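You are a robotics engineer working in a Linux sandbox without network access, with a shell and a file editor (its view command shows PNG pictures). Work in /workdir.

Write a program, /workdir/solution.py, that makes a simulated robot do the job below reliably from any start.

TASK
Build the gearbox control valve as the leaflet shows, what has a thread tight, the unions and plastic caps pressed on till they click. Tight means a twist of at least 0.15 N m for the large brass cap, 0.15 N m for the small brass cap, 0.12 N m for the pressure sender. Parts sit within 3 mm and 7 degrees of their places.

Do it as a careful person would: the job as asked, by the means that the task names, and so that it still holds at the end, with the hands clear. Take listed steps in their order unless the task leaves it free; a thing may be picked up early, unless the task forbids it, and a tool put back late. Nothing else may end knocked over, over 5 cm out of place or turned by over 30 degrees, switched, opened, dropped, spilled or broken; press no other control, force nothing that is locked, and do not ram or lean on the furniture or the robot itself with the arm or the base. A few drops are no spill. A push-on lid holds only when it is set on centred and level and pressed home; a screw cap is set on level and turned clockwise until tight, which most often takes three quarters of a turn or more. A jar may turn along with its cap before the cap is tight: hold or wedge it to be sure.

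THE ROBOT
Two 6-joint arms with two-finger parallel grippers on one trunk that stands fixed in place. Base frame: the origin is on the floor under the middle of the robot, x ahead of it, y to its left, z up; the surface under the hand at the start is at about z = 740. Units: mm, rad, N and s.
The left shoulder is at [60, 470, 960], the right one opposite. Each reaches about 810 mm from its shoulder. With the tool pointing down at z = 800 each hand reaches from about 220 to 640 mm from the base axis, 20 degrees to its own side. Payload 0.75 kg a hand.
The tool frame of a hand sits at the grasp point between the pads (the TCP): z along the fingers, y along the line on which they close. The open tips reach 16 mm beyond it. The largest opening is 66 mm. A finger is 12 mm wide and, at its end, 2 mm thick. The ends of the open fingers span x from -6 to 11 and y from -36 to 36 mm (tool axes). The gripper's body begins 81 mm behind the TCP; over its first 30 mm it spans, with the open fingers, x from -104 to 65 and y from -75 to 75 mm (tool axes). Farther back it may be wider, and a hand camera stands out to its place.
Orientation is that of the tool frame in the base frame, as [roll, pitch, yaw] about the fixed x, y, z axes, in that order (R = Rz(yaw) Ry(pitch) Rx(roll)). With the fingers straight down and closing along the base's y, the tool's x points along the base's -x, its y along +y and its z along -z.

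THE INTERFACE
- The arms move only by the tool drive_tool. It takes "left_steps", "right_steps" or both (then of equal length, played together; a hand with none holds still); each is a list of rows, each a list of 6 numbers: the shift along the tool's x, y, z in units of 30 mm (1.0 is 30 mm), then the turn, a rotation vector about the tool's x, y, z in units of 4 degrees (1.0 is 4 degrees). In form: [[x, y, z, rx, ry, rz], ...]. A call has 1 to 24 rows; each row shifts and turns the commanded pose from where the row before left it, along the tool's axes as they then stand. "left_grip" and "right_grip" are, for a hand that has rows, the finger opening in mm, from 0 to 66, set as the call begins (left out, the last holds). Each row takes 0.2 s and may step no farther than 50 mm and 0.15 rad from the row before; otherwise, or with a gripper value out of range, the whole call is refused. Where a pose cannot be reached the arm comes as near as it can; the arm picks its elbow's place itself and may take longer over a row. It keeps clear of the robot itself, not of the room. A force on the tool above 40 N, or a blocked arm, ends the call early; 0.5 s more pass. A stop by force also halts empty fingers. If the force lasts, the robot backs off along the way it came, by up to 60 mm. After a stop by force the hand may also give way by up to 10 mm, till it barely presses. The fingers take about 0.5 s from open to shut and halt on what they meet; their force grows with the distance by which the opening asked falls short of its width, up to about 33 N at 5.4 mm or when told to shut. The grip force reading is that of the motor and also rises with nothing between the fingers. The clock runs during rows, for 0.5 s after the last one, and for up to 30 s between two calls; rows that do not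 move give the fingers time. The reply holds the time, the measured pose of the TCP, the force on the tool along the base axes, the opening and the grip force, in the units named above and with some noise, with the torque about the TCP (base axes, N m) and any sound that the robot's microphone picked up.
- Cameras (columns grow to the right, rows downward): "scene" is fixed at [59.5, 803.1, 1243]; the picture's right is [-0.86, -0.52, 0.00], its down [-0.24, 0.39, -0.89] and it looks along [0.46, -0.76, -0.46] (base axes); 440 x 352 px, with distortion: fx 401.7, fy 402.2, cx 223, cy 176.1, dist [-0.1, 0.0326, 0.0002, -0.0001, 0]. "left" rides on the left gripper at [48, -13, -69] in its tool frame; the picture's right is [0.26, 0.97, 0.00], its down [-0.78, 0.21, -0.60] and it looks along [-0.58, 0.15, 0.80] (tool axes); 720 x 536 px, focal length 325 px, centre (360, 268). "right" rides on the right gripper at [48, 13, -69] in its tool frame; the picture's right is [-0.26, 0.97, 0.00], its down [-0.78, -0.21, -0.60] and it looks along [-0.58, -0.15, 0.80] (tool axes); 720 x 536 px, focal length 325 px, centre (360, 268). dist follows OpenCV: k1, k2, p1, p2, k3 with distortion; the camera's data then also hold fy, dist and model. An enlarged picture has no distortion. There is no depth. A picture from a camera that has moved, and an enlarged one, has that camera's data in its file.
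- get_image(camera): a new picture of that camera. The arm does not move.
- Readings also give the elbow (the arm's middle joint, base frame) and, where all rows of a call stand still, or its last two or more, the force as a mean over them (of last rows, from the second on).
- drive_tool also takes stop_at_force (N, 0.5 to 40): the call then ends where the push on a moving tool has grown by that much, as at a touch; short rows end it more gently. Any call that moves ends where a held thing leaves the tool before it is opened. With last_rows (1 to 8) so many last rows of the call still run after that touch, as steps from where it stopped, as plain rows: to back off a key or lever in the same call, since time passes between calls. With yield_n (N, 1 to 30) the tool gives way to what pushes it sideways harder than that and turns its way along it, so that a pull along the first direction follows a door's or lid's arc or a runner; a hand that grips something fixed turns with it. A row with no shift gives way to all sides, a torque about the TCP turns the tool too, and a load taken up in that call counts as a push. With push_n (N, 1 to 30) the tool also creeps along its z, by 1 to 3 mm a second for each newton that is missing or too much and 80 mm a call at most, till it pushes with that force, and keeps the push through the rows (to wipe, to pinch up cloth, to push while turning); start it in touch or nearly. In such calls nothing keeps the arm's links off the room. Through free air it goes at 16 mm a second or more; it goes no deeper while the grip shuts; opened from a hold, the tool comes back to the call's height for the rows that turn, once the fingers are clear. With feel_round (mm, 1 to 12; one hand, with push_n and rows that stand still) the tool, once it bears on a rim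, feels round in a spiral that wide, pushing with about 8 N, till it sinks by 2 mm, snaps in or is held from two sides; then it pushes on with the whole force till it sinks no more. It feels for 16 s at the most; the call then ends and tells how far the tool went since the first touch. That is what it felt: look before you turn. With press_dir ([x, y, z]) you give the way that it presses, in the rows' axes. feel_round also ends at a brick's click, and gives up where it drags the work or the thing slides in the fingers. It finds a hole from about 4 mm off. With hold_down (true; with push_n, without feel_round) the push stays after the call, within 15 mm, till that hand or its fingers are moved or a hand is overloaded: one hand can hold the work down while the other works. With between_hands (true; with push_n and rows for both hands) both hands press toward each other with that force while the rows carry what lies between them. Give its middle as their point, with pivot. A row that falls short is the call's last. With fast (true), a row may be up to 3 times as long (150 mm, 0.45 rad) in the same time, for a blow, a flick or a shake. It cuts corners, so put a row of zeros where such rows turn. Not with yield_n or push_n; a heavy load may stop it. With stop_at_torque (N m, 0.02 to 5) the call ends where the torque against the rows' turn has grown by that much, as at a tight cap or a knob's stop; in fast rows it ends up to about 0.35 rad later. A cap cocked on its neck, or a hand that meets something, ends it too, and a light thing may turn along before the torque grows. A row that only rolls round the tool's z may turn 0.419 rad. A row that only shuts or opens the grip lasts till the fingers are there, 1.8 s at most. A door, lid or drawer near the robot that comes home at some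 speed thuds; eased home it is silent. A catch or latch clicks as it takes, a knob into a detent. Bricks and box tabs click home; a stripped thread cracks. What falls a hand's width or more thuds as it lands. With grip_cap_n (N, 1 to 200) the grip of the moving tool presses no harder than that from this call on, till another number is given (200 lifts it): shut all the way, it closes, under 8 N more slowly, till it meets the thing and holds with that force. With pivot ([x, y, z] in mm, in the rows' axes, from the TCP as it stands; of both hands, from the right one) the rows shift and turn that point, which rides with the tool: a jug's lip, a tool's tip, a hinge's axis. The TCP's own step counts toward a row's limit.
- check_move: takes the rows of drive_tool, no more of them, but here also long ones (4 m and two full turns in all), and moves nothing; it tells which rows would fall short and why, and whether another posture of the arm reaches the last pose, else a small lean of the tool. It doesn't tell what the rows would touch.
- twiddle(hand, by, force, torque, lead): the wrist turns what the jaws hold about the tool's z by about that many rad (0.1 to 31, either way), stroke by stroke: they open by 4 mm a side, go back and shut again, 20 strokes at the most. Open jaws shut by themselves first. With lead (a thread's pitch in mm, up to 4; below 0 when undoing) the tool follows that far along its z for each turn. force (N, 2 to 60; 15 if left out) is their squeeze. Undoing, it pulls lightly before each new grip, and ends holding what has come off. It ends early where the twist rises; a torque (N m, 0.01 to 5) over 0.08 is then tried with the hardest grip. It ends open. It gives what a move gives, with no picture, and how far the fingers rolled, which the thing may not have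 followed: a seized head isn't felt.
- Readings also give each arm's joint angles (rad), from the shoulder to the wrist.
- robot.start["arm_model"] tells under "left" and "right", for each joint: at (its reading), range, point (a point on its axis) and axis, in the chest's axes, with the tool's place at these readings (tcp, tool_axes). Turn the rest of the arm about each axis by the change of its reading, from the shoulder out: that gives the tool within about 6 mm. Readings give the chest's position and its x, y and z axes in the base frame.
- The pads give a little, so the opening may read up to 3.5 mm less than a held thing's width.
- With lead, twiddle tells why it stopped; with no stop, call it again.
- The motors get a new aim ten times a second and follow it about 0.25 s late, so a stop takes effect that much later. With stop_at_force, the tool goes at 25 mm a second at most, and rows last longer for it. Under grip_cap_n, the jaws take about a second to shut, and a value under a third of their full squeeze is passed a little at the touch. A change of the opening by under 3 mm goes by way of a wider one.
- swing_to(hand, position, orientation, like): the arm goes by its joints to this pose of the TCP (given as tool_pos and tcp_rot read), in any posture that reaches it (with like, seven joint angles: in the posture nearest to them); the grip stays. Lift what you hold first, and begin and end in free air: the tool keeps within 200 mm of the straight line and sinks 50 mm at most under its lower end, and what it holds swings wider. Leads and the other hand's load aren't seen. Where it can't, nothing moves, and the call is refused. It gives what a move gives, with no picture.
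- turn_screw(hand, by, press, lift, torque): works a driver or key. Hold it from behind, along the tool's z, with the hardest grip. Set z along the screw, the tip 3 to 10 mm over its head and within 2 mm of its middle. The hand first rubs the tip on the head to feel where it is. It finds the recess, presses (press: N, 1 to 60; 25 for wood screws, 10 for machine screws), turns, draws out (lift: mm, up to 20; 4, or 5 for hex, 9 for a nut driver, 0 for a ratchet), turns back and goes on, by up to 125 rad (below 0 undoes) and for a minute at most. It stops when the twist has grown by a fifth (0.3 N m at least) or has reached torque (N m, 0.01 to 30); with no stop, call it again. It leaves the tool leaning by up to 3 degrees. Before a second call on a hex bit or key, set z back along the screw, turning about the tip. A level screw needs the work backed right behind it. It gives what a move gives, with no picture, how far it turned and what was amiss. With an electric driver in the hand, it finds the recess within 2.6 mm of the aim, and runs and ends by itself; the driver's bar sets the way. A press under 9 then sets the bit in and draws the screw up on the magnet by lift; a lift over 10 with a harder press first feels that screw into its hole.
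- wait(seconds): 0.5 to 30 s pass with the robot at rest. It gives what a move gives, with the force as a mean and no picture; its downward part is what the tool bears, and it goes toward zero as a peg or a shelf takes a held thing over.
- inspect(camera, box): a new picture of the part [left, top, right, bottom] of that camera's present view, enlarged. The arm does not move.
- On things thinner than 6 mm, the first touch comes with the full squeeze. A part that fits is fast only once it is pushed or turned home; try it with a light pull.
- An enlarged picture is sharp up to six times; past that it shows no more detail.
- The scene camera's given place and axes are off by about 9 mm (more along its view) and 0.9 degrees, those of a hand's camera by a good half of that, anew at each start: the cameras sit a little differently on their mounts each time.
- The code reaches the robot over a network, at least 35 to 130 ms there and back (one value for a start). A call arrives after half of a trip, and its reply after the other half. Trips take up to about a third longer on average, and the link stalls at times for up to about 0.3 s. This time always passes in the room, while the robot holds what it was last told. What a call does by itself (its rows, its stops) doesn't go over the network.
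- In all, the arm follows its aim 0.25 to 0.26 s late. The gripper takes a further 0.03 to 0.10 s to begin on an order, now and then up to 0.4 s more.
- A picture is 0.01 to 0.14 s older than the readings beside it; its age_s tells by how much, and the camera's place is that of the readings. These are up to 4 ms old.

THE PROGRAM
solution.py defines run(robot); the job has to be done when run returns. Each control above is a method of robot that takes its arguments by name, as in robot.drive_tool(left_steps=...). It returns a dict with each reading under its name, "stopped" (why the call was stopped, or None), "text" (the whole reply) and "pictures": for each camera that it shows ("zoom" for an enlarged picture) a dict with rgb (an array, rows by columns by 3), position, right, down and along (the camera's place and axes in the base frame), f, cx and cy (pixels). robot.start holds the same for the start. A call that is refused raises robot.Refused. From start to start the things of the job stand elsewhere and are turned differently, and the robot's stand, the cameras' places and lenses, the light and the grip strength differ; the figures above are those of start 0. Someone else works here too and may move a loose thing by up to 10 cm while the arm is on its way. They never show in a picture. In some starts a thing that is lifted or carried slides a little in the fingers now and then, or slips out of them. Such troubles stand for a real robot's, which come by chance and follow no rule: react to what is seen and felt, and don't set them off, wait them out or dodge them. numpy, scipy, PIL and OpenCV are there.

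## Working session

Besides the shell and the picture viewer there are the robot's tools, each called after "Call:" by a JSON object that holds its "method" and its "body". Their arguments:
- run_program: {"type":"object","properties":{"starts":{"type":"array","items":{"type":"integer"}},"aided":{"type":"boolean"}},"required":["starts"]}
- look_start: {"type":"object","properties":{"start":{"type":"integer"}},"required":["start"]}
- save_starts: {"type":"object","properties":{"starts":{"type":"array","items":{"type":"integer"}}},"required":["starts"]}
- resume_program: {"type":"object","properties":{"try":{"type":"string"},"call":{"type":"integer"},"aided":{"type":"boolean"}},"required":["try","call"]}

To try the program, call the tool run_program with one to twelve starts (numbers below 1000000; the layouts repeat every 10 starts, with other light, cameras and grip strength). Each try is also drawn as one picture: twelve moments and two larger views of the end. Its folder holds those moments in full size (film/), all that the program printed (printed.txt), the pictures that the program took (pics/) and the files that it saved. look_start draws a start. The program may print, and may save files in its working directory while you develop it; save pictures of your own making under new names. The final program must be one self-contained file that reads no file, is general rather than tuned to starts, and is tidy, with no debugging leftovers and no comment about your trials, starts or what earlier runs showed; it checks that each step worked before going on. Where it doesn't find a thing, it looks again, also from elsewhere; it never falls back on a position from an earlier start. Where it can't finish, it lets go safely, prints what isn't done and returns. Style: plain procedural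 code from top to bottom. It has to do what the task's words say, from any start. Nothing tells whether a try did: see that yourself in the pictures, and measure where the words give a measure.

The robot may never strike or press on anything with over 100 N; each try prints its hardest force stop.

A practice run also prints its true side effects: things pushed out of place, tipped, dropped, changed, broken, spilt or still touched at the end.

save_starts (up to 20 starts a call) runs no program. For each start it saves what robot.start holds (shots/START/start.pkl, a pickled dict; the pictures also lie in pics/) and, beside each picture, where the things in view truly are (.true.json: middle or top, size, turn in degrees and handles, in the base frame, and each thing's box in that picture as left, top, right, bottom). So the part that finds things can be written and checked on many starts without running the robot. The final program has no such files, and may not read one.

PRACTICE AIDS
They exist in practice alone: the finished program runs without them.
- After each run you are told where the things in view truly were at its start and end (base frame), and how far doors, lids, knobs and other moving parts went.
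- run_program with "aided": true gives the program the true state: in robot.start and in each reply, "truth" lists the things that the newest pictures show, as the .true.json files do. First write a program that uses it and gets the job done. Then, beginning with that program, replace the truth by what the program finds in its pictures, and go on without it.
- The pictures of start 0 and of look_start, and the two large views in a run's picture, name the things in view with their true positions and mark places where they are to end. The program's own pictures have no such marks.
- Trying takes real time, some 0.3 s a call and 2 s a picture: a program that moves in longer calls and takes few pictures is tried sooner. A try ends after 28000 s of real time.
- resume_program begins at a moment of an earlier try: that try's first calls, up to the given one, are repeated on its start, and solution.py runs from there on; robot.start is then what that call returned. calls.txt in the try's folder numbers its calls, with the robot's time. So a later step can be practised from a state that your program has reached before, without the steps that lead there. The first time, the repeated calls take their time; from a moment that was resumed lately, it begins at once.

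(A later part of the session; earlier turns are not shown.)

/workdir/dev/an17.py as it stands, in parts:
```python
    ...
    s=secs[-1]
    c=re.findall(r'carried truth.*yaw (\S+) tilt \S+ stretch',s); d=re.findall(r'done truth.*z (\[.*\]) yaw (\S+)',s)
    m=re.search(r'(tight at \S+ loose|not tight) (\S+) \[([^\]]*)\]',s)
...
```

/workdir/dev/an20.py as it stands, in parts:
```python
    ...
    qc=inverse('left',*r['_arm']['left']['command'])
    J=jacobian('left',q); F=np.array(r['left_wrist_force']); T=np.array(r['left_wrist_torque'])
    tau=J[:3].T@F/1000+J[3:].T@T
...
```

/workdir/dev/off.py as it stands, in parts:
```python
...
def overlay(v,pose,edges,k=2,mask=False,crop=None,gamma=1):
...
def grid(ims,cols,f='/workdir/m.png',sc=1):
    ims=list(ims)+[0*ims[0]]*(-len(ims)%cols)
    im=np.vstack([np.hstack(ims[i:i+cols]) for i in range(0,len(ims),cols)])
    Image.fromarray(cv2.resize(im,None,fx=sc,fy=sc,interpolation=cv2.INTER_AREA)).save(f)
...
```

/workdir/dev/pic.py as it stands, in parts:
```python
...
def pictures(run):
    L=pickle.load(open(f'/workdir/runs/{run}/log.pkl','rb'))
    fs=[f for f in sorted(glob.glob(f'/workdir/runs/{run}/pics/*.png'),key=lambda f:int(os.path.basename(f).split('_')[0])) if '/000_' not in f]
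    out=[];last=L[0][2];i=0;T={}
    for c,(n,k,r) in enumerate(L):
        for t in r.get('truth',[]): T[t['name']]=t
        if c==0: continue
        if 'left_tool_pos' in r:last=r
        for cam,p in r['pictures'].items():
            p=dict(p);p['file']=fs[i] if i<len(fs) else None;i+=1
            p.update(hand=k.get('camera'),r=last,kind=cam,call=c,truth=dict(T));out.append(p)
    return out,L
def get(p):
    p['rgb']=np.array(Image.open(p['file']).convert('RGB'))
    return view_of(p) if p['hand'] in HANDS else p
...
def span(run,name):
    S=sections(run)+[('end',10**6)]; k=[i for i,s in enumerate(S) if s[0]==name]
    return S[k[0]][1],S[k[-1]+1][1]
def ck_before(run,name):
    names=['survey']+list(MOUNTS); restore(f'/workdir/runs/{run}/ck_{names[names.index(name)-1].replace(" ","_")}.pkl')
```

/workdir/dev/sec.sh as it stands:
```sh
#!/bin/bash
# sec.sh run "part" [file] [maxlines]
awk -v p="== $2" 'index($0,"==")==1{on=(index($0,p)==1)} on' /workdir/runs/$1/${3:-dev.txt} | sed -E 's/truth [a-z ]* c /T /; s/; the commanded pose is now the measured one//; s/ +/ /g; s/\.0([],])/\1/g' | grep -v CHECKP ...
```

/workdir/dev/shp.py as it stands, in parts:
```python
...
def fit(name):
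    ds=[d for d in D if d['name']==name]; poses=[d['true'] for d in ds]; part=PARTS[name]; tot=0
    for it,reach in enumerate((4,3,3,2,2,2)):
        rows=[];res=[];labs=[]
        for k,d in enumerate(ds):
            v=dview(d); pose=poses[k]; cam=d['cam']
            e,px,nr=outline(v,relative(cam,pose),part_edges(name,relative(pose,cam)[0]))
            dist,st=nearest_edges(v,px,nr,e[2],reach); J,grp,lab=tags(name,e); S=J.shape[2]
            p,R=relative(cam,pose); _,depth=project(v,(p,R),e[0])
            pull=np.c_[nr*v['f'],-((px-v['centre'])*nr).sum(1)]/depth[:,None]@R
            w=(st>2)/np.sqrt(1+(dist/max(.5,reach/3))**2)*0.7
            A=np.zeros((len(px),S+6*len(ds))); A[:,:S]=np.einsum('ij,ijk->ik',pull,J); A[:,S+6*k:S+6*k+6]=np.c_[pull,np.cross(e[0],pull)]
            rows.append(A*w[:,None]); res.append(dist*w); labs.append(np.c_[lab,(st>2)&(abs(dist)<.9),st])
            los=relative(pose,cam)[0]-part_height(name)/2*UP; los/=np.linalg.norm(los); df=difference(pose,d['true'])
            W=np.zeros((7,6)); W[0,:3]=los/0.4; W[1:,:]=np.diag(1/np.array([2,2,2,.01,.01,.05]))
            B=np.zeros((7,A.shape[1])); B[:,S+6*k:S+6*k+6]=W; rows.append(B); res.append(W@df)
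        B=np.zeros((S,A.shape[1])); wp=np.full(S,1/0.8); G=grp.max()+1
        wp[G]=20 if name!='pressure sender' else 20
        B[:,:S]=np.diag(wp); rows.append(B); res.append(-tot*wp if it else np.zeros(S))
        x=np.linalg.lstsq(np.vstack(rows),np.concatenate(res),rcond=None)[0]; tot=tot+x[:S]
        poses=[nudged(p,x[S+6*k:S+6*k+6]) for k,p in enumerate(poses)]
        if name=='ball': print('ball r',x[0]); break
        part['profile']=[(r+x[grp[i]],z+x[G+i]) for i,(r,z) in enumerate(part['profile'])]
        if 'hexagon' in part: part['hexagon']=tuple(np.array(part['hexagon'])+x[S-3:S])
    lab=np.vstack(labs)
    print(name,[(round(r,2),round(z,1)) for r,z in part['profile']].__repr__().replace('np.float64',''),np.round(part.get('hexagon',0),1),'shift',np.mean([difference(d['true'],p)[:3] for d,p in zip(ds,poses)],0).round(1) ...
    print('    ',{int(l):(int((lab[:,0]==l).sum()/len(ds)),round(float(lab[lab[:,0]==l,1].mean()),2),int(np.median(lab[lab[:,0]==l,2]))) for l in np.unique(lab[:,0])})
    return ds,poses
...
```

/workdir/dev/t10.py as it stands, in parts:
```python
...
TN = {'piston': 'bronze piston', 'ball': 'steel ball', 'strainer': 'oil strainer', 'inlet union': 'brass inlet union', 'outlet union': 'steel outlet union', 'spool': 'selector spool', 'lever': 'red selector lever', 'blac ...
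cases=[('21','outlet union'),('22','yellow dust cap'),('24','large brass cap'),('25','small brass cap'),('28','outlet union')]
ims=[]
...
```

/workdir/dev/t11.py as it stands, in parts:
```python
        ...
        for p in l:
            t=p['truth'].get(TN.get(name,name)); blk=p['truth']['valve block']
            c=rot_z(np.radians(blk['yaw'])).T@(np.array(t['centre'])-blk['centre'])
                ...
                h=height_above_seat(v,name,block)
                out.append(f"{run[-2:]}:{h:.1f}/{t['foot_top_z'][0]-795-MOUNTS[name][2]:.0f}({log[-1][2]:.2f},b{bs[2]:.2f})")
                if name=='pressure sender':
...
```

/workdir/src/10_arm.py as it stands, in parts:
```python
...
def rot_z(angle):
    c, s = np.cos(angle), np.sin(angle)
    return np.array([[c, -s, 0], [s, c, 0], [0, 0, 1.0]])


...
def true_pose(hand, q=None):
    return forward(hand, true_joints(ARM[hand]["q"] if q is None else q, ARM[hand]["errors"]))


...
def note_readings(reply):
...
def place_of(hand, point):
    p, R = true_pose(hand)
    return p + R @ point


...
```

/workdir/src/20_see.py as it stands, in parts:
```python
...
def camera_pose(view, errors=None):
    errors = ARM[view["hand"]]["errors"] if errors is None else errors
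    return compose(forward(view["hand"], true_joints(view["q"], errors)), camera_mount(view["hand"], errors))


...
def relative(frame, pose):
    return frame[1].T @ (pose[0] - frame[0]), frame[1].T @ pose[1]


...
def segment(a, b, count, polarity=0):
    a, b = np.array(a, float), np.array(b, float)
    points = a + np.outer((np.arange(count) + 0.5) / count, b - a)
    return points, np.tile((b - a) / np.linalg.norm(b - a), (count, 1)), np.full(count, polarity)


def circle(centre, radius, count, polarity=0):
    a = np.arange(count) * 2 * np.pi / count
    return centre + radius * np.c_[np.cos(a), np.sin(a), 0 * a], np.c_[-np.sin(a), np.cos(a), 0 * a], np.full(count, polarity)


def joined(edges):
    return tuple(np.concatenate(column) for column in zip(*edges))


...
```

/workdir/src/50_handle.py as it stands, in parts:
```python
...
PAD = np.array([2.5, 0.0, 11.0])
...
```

```bash
cd /workdir && W=170 dev/sec.sh 023_start31 "pressure sender" dev.txt 120 | sed 's/np.False_/F/g; s/np.True_/T/g; s/np.float64//g' | grep -v "seen twice\|shut t\|block seen\|hexagon" | cut -c1-150 | head -64
```

```text
== pressure sender 417 728.9 cpu 52 wall 1227
 first plan right [330. -40. 740.] 8 26 58
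 seen [-0.59 1.11 -0.36 0.08 -0.1 1.41] 0.62 T [564, -225, 768] inblock [293.3 188.7] z [750, 787] yaw -102.0 tilt 0
 in hand [ 0.16 -0.31 0.9 0.13 0.13 -1.58] 0.74 117 slid [ 0.12 -0.45 1.2 0.21 0.43 -0.71] 0.78 124
 carried T [334, -40, 779] inblock [ 232.9 -100.2] z [761, 798] yaw -69.0 tilt 1
 stood [1.73 3.11 1.7 ] [-2.1 -3. 5.3]
 left plan 0.0 16 -62 -44 30
 seen [ 3.61 0.66 -0.08 -0.08 -0.04 1.38] 0.57 T [336, -35, 758] inblock [ 227.5 -100.7] z [740, 777] yaw -70.0 tilt 0
 in hand [ 0.49 -0.22 1.25 -0.27 -0.83 -3.66] 0.69 128 slid [ 0.66 -0.27 1.28 -0.48 -1.23 -3.71] 0.7 128
 carried T [519, 38, 830] inblock [79.4 29.2] z [812, 849] yaw -51.0 tilt 1 stretch 586
 sunk [1.78 0.17 0.55] way 4 [-0.22 0.09]
 enter 0 from [ 3.02 -0.33 1.21] to [1.78 0.16 0.55] 4
 in hand [-0.22 -0.18 -0.17 -0.12 -0.55 2. ] 0.74 137 slid [-0.12 -0.19 -0.23 -0.24 -0.71 1.75] 0.74 136
 carried T [522, 37, 830] inblock [78.9 32.4] z [812, 849] yaw -48.0 tilt 0 stretch 588
 sunk [ 0.07 -0.34 -0.43] way 4 [ 0.08 -0.15]
 enter 1 from [ 0.01 -0.19 -0.32] to [ 0.07 -0.34 -0.43] 4
 in hand [ 0.16 0.03 -0.22 -0.12 -0.63 1.71] 0.77 142 slid [ 0.2 0.02 -0.19 -0.19 -0.78 1.73] 0.77 142
 carried T [523, 38, 827] inblock [77.6 32.8] z [808, 845] yaw -47.0 tilt 0 stretch 591
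 sunk [-0.25 -0.01 -0.47] way 4 [-0.7 0.68]
 enter 2 from [ 0.53 -0.06 -0.31] to [ 0.85 -0.01 -0.47] 4
 in hand [-0.35 -0.11 -0.02 -0.19 0.13 0.88] 0.8 149 slid [-0.29 -0.13 -0.16 -0.34 0.2 0.89] 0.8 148
 carried T [521, 38, 829] inblock [78.5 31. ] z [810, 848] yaw -46.0 tilt 1 stretch 594
 sunk [ 1.15 -0.56 0.07] way 4 [-1.53 1.52]
 enter 3 from [-0.33 -0.56 0.2 ] to [ 0.05 -0.56 0.07] 4
 in hand [-0.13 -0.06 -0.18 -0.16 0.9 0.36] 0.78 148 slid [-0.2 -0.07 -0.24 -0.19 1.13 0.4 ] 0.76 144
 carried T [523, 37, 828] inblock [78. 34.1] z [809, 847] yaw -46.0 tilt 2 stretch 593
 sunk [0.62 0.92 0.38] way 4 [-1.08 0.96]
 enter 4 from [ 0.53 -0.32 0.54] to [ 0.62 -0.28 0.38] 4
 in hand [-0.4 -0.05 -0.59 -0.08 0.4 0.15] 0.79 153 slid [-0.47 -0.07 -0.56 -0.07 0.51 0.16] 0.79 153
 carried T [521, 36, 828] inblock [78.8 35.1] z [810, 847] yaw -46.0 tilt 1 stretch 589
 sunk [-0.01 -1.39 0.33] way 4 [-1.2 1.04]
 enter 5 from [-1.02 1.64 1.73] to [-0.01 -0.19 0.33] 4
 in hand [-0.01 -0.03 -0.6 -0.08 0.66 0.54] 0.81 159 slid [-0.02 -0.04 -0.68 -0.11 0.83 0.53] 0.8 158
 carried T [518, 35, 828] inblock [81. 32.9] z [809, 847] yaw -45.0 tilt 2 stretch 587
 sunk [-1.08 0. -0.34] way 4 [-1.22 1.23]
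 enter 6 from [ 0.9 0.24 -0.14] to [ 1.12 0.01 -0.34] 4
 in hand [-0.68 -0.01 -0.28 -0.13 0.65 0.4 ] 0.81 161 slid [-0.66 -0.02 -0.42 -0.21 0.83 0.31] 0.79 157
 carried T [518, 40, 829] inblock [76.6 30.6] z [810, 848] yaw -44.0 tilt 1 stretch 584
 sunk [-0.22 1.48 -0.02] way 4 [-0.83 0.75]
 enter 7 from [ 0.71 -0.28 0.04] to [ 0.89 -0.31 -0.02] 4
MOVED call 604 small brass cap [536, 87, 808] -38.0 0 -> [533, 86, 808] -39.0 0
 in hand [-0.3 -0.09 -0.62 -0.11 0.06 -1.28] 0.8 163 slid [-0.35 -0.1 -0.58 -0.11 0.09 -1.31] 0.79 162
 carried T [520, 36, 827] inblock [78.1 36.4] z [808, 845] yaw -46.0 tilt 1 stretch 582
 sunk [ 0.68 -0.37 1.64] way 4 [-1.08 1.16]
 enter 8 from [1.08 1.69 1.54] to [1.78 1.43 1.64] 4
TROUBLE the pressure sender does not go in T [511, 46, 820] inblock [73.7 23.7] z [801, 839] yaw -45.0 tilt 1 [18.4, 32.5]
 in hand [-0.33 0.31 0.03 0.43 0.71 0.12] 0.61 126 slid [-0.49 0.45 0.09 0.77 1. -0.47] 0.6 123
 carried T [324, -66, 779] inblock [262.4 -85.5] z [760, 798] yaw -65.0 tilt 2
 stood [ 0.05 -1.51 1.71] [ 0.2 -0.4 6.6]
 search [([320, -70, 741], F, 0.72, 378), ([320, -70, 741], F, 0.72, 378), ([320, -70, 741], F, 0.72, 377), ([320, -70, 741], F, 0.72, 377
 left plan 0.0 16 -64 -44 30
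 seen [ 0.57 -1.77 -0.02 -0.08 0.06 -2.71] 0.56 T [324, -68, 758] inblock [264.1 -84.6] z [740, 777] yaw -66.0 tilt 0
 in hand [ 0.09 -0.36 0.17 -0.54 -0.13 1.37] 0.76 122 slid [ 0.1 -0.45 0.21 -0.84 -0.12 1.4 ] 0.77 124
 carried T [517, 39, 829] inblock [77. 32.4] z [811, 848] yaw -45.0 tilt 1 stretch 580
 sunk [ 0.65 -0.26 -0.44] way 4 [ 0.17 -0.18]
 enter 0 from [ 0.35 -0.52 -0.31] to [ 0.65 -0.26 -0.44] 4
 in hand [-0.18 0.36 -0.5 0.18 0.17 0.17] 0.67 110 slid [-0.04 0.06 -0.58 -0.64 -0.09 0.53] 0.71 117
 carried T [518, 37, 826] inblock [78.2 34.2] z [808, 845] yaw -45.0 tilt 0 stretch 582
 sunk [ 0.17 -0.57 -0.25] way 4 [-1.72 1.65]
 enter 1 from [-0.13 -0.62 -0.15] to [ 0.17 -0.57 -0.25] 4
 in hand [ 0.06 -0.03 -0.58 0.86 0.54 1.11] 0.76 126 slid [-0.06 0.12 -0.6 1.22 0.82 1.18] 0.75 125
 carried T [517, 37, 829] inblock [78.7 33.3] z [810, 848] yaw -44.0 tilt 2 stretch 581
 sunk [-0.44 0.03 -0.78] way 4 [-0.29 0.27]
 enter 2 from [ 0.27 -0. -0.62] to [ 0.66 0.03 -0.78] 4
```

```bash
cd /workdir/dev && W=170 ./sec.sh 023_start31 "pressure sender" dev.txt 200 | grep -A30 "enter 2 from \[ 0.27" | grep -v "seen twice\|shut t\|in hand\|carried" | cut -c1-260 | head -16; cat > an21.py <<'EOF'
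from pic import *
run=sys.argv[1]; name='pressure sender'
P,L=pictures(run); a,b=span(run,name); ck_before(run,name); T={}
for c in range(a,b):
    n,k,r=L[c]
    for t in r.get('truth',[]): T[t['name']]=t
    if 'left_tool_pos' not in r: continue
    t=T[name]; B=T['valve block']; s=T['small brass cap']; l=T['large brass cap']
    nxt=L[c+1][2]; tz=[x for x in nxt.get('truth',[]) if x['name']==name]
    if t['foot_top_z'][0]<=796 and t['centre'][0]>450 and tz and tz[0]['foot_top_z'][0]>t['foot_top_z'][0]:
        print(c,t['centre'],t['foot_top_z'],t['tilt'],'block',B['centre'],B['yaw'],(rot_z(np.radians(B['yaw'])).T@(np.array(t['centre'])-B['centre']))[:2].round(1),s['centre'],r['left_wrist_force'])
EOF
python3 an21.py 023_start31
```

```text
 enter 2 from [ 0.27 -0. -0.62] to [ 0.66 0.03 -0.78] 4
 pull [ 0. -0.1 0. ] -0.7 -7.9
 pull [-0.2 -0. 0.1] -0.7 -16.8
 strokes done 0.04 [0.01 0.02 0.1 0.23 0.18] []
 block seen [-0.39 -0.07 -0.36 -0.29 0.07 0.24] 0.73 117 8
 hexagon [(3, 146), (7, 137), (12, 156), (14, 147), (20, 125), (31, 124), (35, 127), (41, 141), (45, 129), (62, 148)]
 low t 1263.0 p [ 0.24 0.42 -0.55] [ 0.27 -0.06 0.57] F [4.3, -3.8, 1.7] T [0.11, 0.12, -0.01] w 29.4 0.0 
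 hex tight 3 21.2 [0.47] 12 587 T [508, 45, 806] inblock [76.1 21.6] z [787, 824] yaw -47.0 tilt 0
 block seen [ 0.49 -0.05 -0.05 -0.4 -0.03 -0.11] 0.67 158 8
 seat 1.5 0.47 at end 0.47
 done T [508, 45, 806] inblock [76.1 21.6] z [787, 824] yaw -47.0 tilt 0
429 [563.0, -225.0, 769.0] [750.0, 788.0] 0 block [529.0, 122.0, 774.0] -117.0 [293.7 187.8] [536.0, 87.0, 808.0] [1.8, -1.8, -0.5]
430 [563.0, -225.0, 771.0] [752.0, 790.0] 0 block [529.0, 122.0, 774.0] -117.0 [293.7 187.8] [536.0, 87.0, 808.0] [2.2, -2.2, -1.5]
431 [564.0, -225.0, 775.0] [757.0, 794.0] 0 block [529.0, 122.0, 774.0] -117.0 [293.3 188.7] [536.0, 87.0, 808.0] [2.5, -2.6, -1.3]
465 [514.0, 44.0, 812.0] [793.0, 832.0] 5 block [529.0, 122.0, 774.0] -117.0 [76.3 22. ] [536.0, 87.0, 808.0] [-5.6, 5.4, 5.9]
466 [514.0, 44.0, 812.0] [794.0, 831.0] 0 block [529.0, 122.0, 774.0] -117.0 [76.3 22. ] [536.0, 87.0, 808.0] [0.3, -0.3, -3.2]
479 [514.0, 44.0, 812.0] [793.0, 830.0] 0 block [529.0, 122.0, 774.0] -117.0 [76.3 22. ] [536.0, 87.0, 808.0] [6.6, -5.6, -3.4]
496 [514.0, 44.0, 812.0] [793.0, 830.0] 0 block [529.0, 122.0, 774.0] -117.0 [76.3 22. ] [537.0, 86.0, 808.0] [0.2, 0.2, -3.2]
517 [513.0, 44.0, 812.0] [793.0, 830.0] 0 block [529.0, 122.0, 774.0] -117.0 [76.8 21.2] [536.0, 87.0, 808.0] [6.2, -3.6, 9.8]
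518 [513.0, 44.0, 813.0] [794.0, 831.0] 0 block [528.0, 122.0, 774.0] -117.0 [76.3 22. ] [536.0, 87.0, 808.0] [-1.5, 2.3, -4.1]
519 [513.0, 44.0, 814.0] [796.0, 833.0] 0 block [528.0, 122.0, 774.0] -117.0 [76.3 22. ] [536.0, 87.0, 808.0] [-0.2, 0.1, -4.7]
539 [513.0, 44.0, 812.0] [793.0, 830.0] 0 block [528.0, 122.0, 774.0] -117.0 [76.3 22. ] [536.0, 86.0, 808.0] [-5.7, 7.0, 4.1]
540 [511.0, 44.0, 813.0] [795.0, 832.0] 0 block [527.0, 122.0, 774.0] -118.0 [76.4 22.5] [534.0, 86.0, 808.0] [-5.4, 6.4, -4.1]
561 [511.0, 45.0, 812.0] [793.0, 830.0] 0 block [527.0, 122.0, 774.0] -118.0 [75.5 22. ] [534.0, 87.0, 808.0] [10.9, -10.1, -4.5]
562 [509.0, 46.0, 814.0] [795.0, 832.0] 1 block [527.0, 122.0, 774.0] -118.0 [75.6 19.8] [534.0, 87.0, 808.0] [-1.4, 1.5, -4.5]
582 [511.0, 45.0, 812.0] [793.0, 830.0] 0 block [527.0, 122.0, 774.0] -118.0 [75.5 22. ] [534.0, 86.0, 808.0] [0.7, -1.8, 10.6]
603 [511.0, 44.0, 812.0] [793.0, 830.0] 0 block [527.0, 122.0, 774.0] -118.0 [76.4 22.5] [534.0, 86.0, 808.0] [-4.0, 5.6, 8.9]
604 [510.0, 44.0, 814.0] [795.0, 832.0] 0 block [526.0, 122.0, 774.0] -119.0 [76.  23.8] [533.0, 86.0, 808.0] [-2.6, 3.7, -5.2]
623 [511.0, 45.0, 813.0] [795.0, 832.0] 1 block [526.0, 122.0, 774.0] -119.0 [74.6 24.2] [533.0, 86.0, 808.0] [-1.0, 0.7, 8.0]
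671 [509.0, 45.0, 812.0] [793.0, 830.0] 0 block [526.0, 122.0, 774.0] -119.0 [75.6 22.5] [533.0, 86.0, 808.0] [2.9, -4.3, -6.6]
672 [508.0, 46.0, 814.0] [795.0, 832.0] 0 block [526.0, 122.0, 774.0] -119.0 [75.2 21.1] [533.0, 86.0, 808.0] [-1.4, 2.2, -4.2]
681 [509.0, 45.0, 814.0] [794.0, 833.0] 3 block [526.0, 122.0, 774.0] -119.0 [75.6 22.5] [533.0, 86.0, 808.0] [13.3, -13.2, -1.9]
691 [509.0, 45.0, 812.0] [793.0, 830.0] 0 block [526.0, 122.0, 774.0] -119.0 [75.6 22.5] [533.0, 86.0, 808.0] [-0.8, 2.6, 6.4]
```

```bash
cd /workdir && for r in runs/023_*; do echo -n "${r: -2}: "; awk '/^==/{if(p)printf "%s:%d ",p,n; p=substr($2,1,3) substr($3,1,1); n=0} /^  enter/{n++} END{printf "%s:%d\n",p,n}' $r/dev.txt; done; for r in runs/023_*; do echo -n "${r: -2}: "; grep -h "hex tight\|not tight" $r/dev.txt | sed -E 's/ +/ /g; s/truth.*yaw/yaw/' | cut -c1-170; done; grep -h "tight at" runs/023_*/dev.txt | sed -E 's/ +/ /g' | awk '{printf "%s(%s) ",$3,$NF}'
```

```text
30: pis4:2 bal8:1 yels:1 gres:1 larb:1 smab:1 pres:1 str5:1 inlu:1 outu:1 yeld:1 blud:1 spo8:4 lev9:1 blac:1
31: pis4:1 bal7:1 yels:1 gres:1 larb:1 smab:1 pres:12 str7:1 inlu:1 outu:1 yeld:1 blud:1 spo1:1 lev1:1 blac:1
32: pis4:1 bal8:1 yels:1 gres:1 larb:1 smab:1 pres:1 str5:1 inlu:1 outu:1 yeld:1 blud:1 spo8:1 lev9:2 blac:1
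33: pis4:1 bal7:1 yels:1 gres:1 larb:0
34: pis4:1 bal7:1 yels:1 gres:3 larb:1 smab:1 pres:2 str6:1 inlu:1 outu:1 yeld:1 blud:1 spo9:2 lev1:1 blac:1
35: pis4:1 bal8:1 yels:1 gres:1 larb:1 smab:1 pres:1 str5:1 inlu:1 outu:1 yeld:1 blud:1 spo1:1 lev1:1 blac:1
36: pis4:1 bal7:1 yels:1 gres:1 larb:1 smab:1 pres:4 str6:1 inlu:1 outu:1 yeld:1 blud:1 spo9:1 lev9:1 blac:1
37: pis4:1 bal7:1 yels:1 gres:1 larb:1 smab:1 pres:8 str7:1 inlu:1 outu:1 yeld:1 blud:6
38: pis4:1 bal7:1 yels:1 gres:2 larb:1 smab:1 pres:2 str6:1 inlu:1 outu:1 yeld:1 blud:7
39: pis4:1 bal7:1 yels:1 gres:1 larb:1 smab:1 pres:5 str6:1 inlu:2 outu:1 yeld:1 blud:1 spo9:1 lev1:1 blac:1
30:  hex tight 3 21.3 [0.66] 4 587 yaw -52.0 tilt 0
31:  hex tight 3 21.2 [0.47] 12 587 yaw -47.0 tilt 0
32:  hex tight 3 21.3 [0.48] 14 586 yaw -43.0 tilt 0
33: 34:  hex tight 3 20.9 [0.39] 47 589 yaw -14.0 tilt 0
35:  hex tight 3 20.6 [0.38] 18 587 yaw -42.0 tilt 0
36:  hex tight 3 20.9 [0.42] 33 586 yaw -26.0 tilt 0
37:  hex tight 6 21.2 [0.2 0.32] 46 587 yaw -17.0 tilt 0
38:  hex tight 3 21.2 [0.63] 47 589 yaw -12.0 tilt 0
39:  hex tight 3 20.9 [0.39] 46 586 yaw -15.0 tilt 0
1446(0.68]) 1446(0.53]) 1446(0.57]) 1446(0.65]) 1446(0.56]) 1446(]) 1442(0.38]) 1446(0.59]) 1446(0.64]) 1446(0.61]) 1446(0.63]) 1446(0.46]) 1446(0.55]) 1446(0.41]) 1446(0.67]) 1446(0.54]) 1446(0.53]) 1446(0.63]) 
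```

```bash
cd /workdir/dev && cat > t13.py <<'EOF'
from pic import *
ims=[]
for run,name,c,calls in (('023_start33','large brass cap',(368,70,750),(214,228)),('023_start35','inlet union',(368,29,750),(706,735))):
    P,L=pictures(run); ck_before(run,name)
    l=[p for p in P if calls[0]<p['call']<=calls[1] and p['kind']=='left']
    for p in l[:2]+l[-2:]:
        v=get(p); e=circle(np.zeros(3),1,3)
        ims.append(overlay(v,relative(camera_pose(v),(np.array(c,float),np.eye(3))),e,k=3,crop=330,gamma=.7)[::-1,::-1]); print(p['call'],end=' ')
grid(ims,4)
EOF
python3 t13.py
```

```text
220 222 220 222 725 727 729 734 
```

View /workdir/m.png

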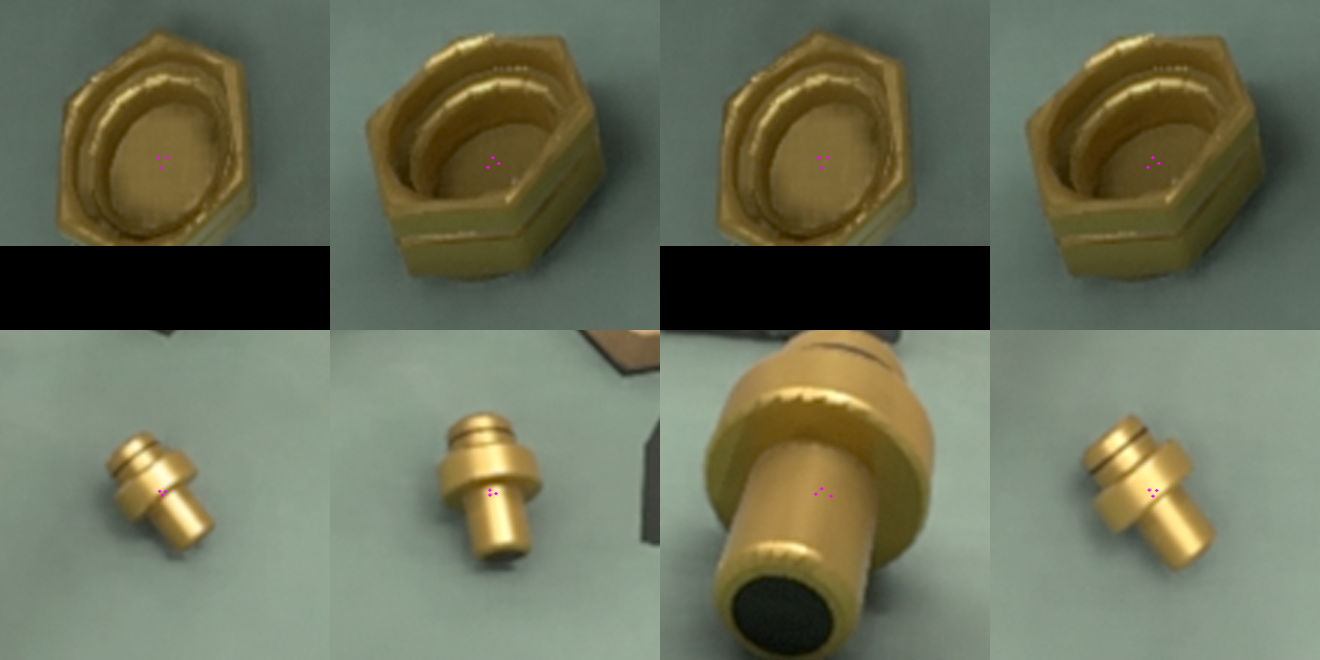

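```bash
cd /workdir/dev && cat > t13.py <<'EOF'
from pic import *
ims=[]
for run,name,calls in (('023_start33','large brass cap',(214,228)),('023_start35','inlet union',(706,716))):
    P,L=pictures(run); ck_before(run,name)
    note_readings(L[calls[0]][2]); c=place_of('left',PAD); print('lost at',c)
    l=[p for p in P if calls[0]<p['call']<=calls[1] and p['kind']=='left']
    for p in l[:2]:
        v=get(p); o=np.r_[c[:2],740]
        e=joined([segment(o+a,o+b,40) for a,b in zip([(-125,-125,0),(125,-125,0),(125,125,0),(-125,125,0)],[(125,-125,0),(125,125,0),(-125,125,0),(-125,-125,0)])]+[circle(o,3,10)])
        ims.append(overlay(v,relative(camera_pose(v),(np.zeros(3),np.eye(3))),e,k=1,gamma=.7,mask=True)[::-1,::-1]); print(p['call'],camera_pose(v)[0],true_pose('left')[0])
grid(ims,2,sc=0.85)
EOF
python3 t13.py
```

```text
lost at [363.47 -14.81 860.63]
220 [310.42  93.34 972.34] [339.78  44.47 911.17]
222 [249.2   52.49 924.58] [308.83  23.81 873.45]
lost at [420.16 -22.87 874.26]
```

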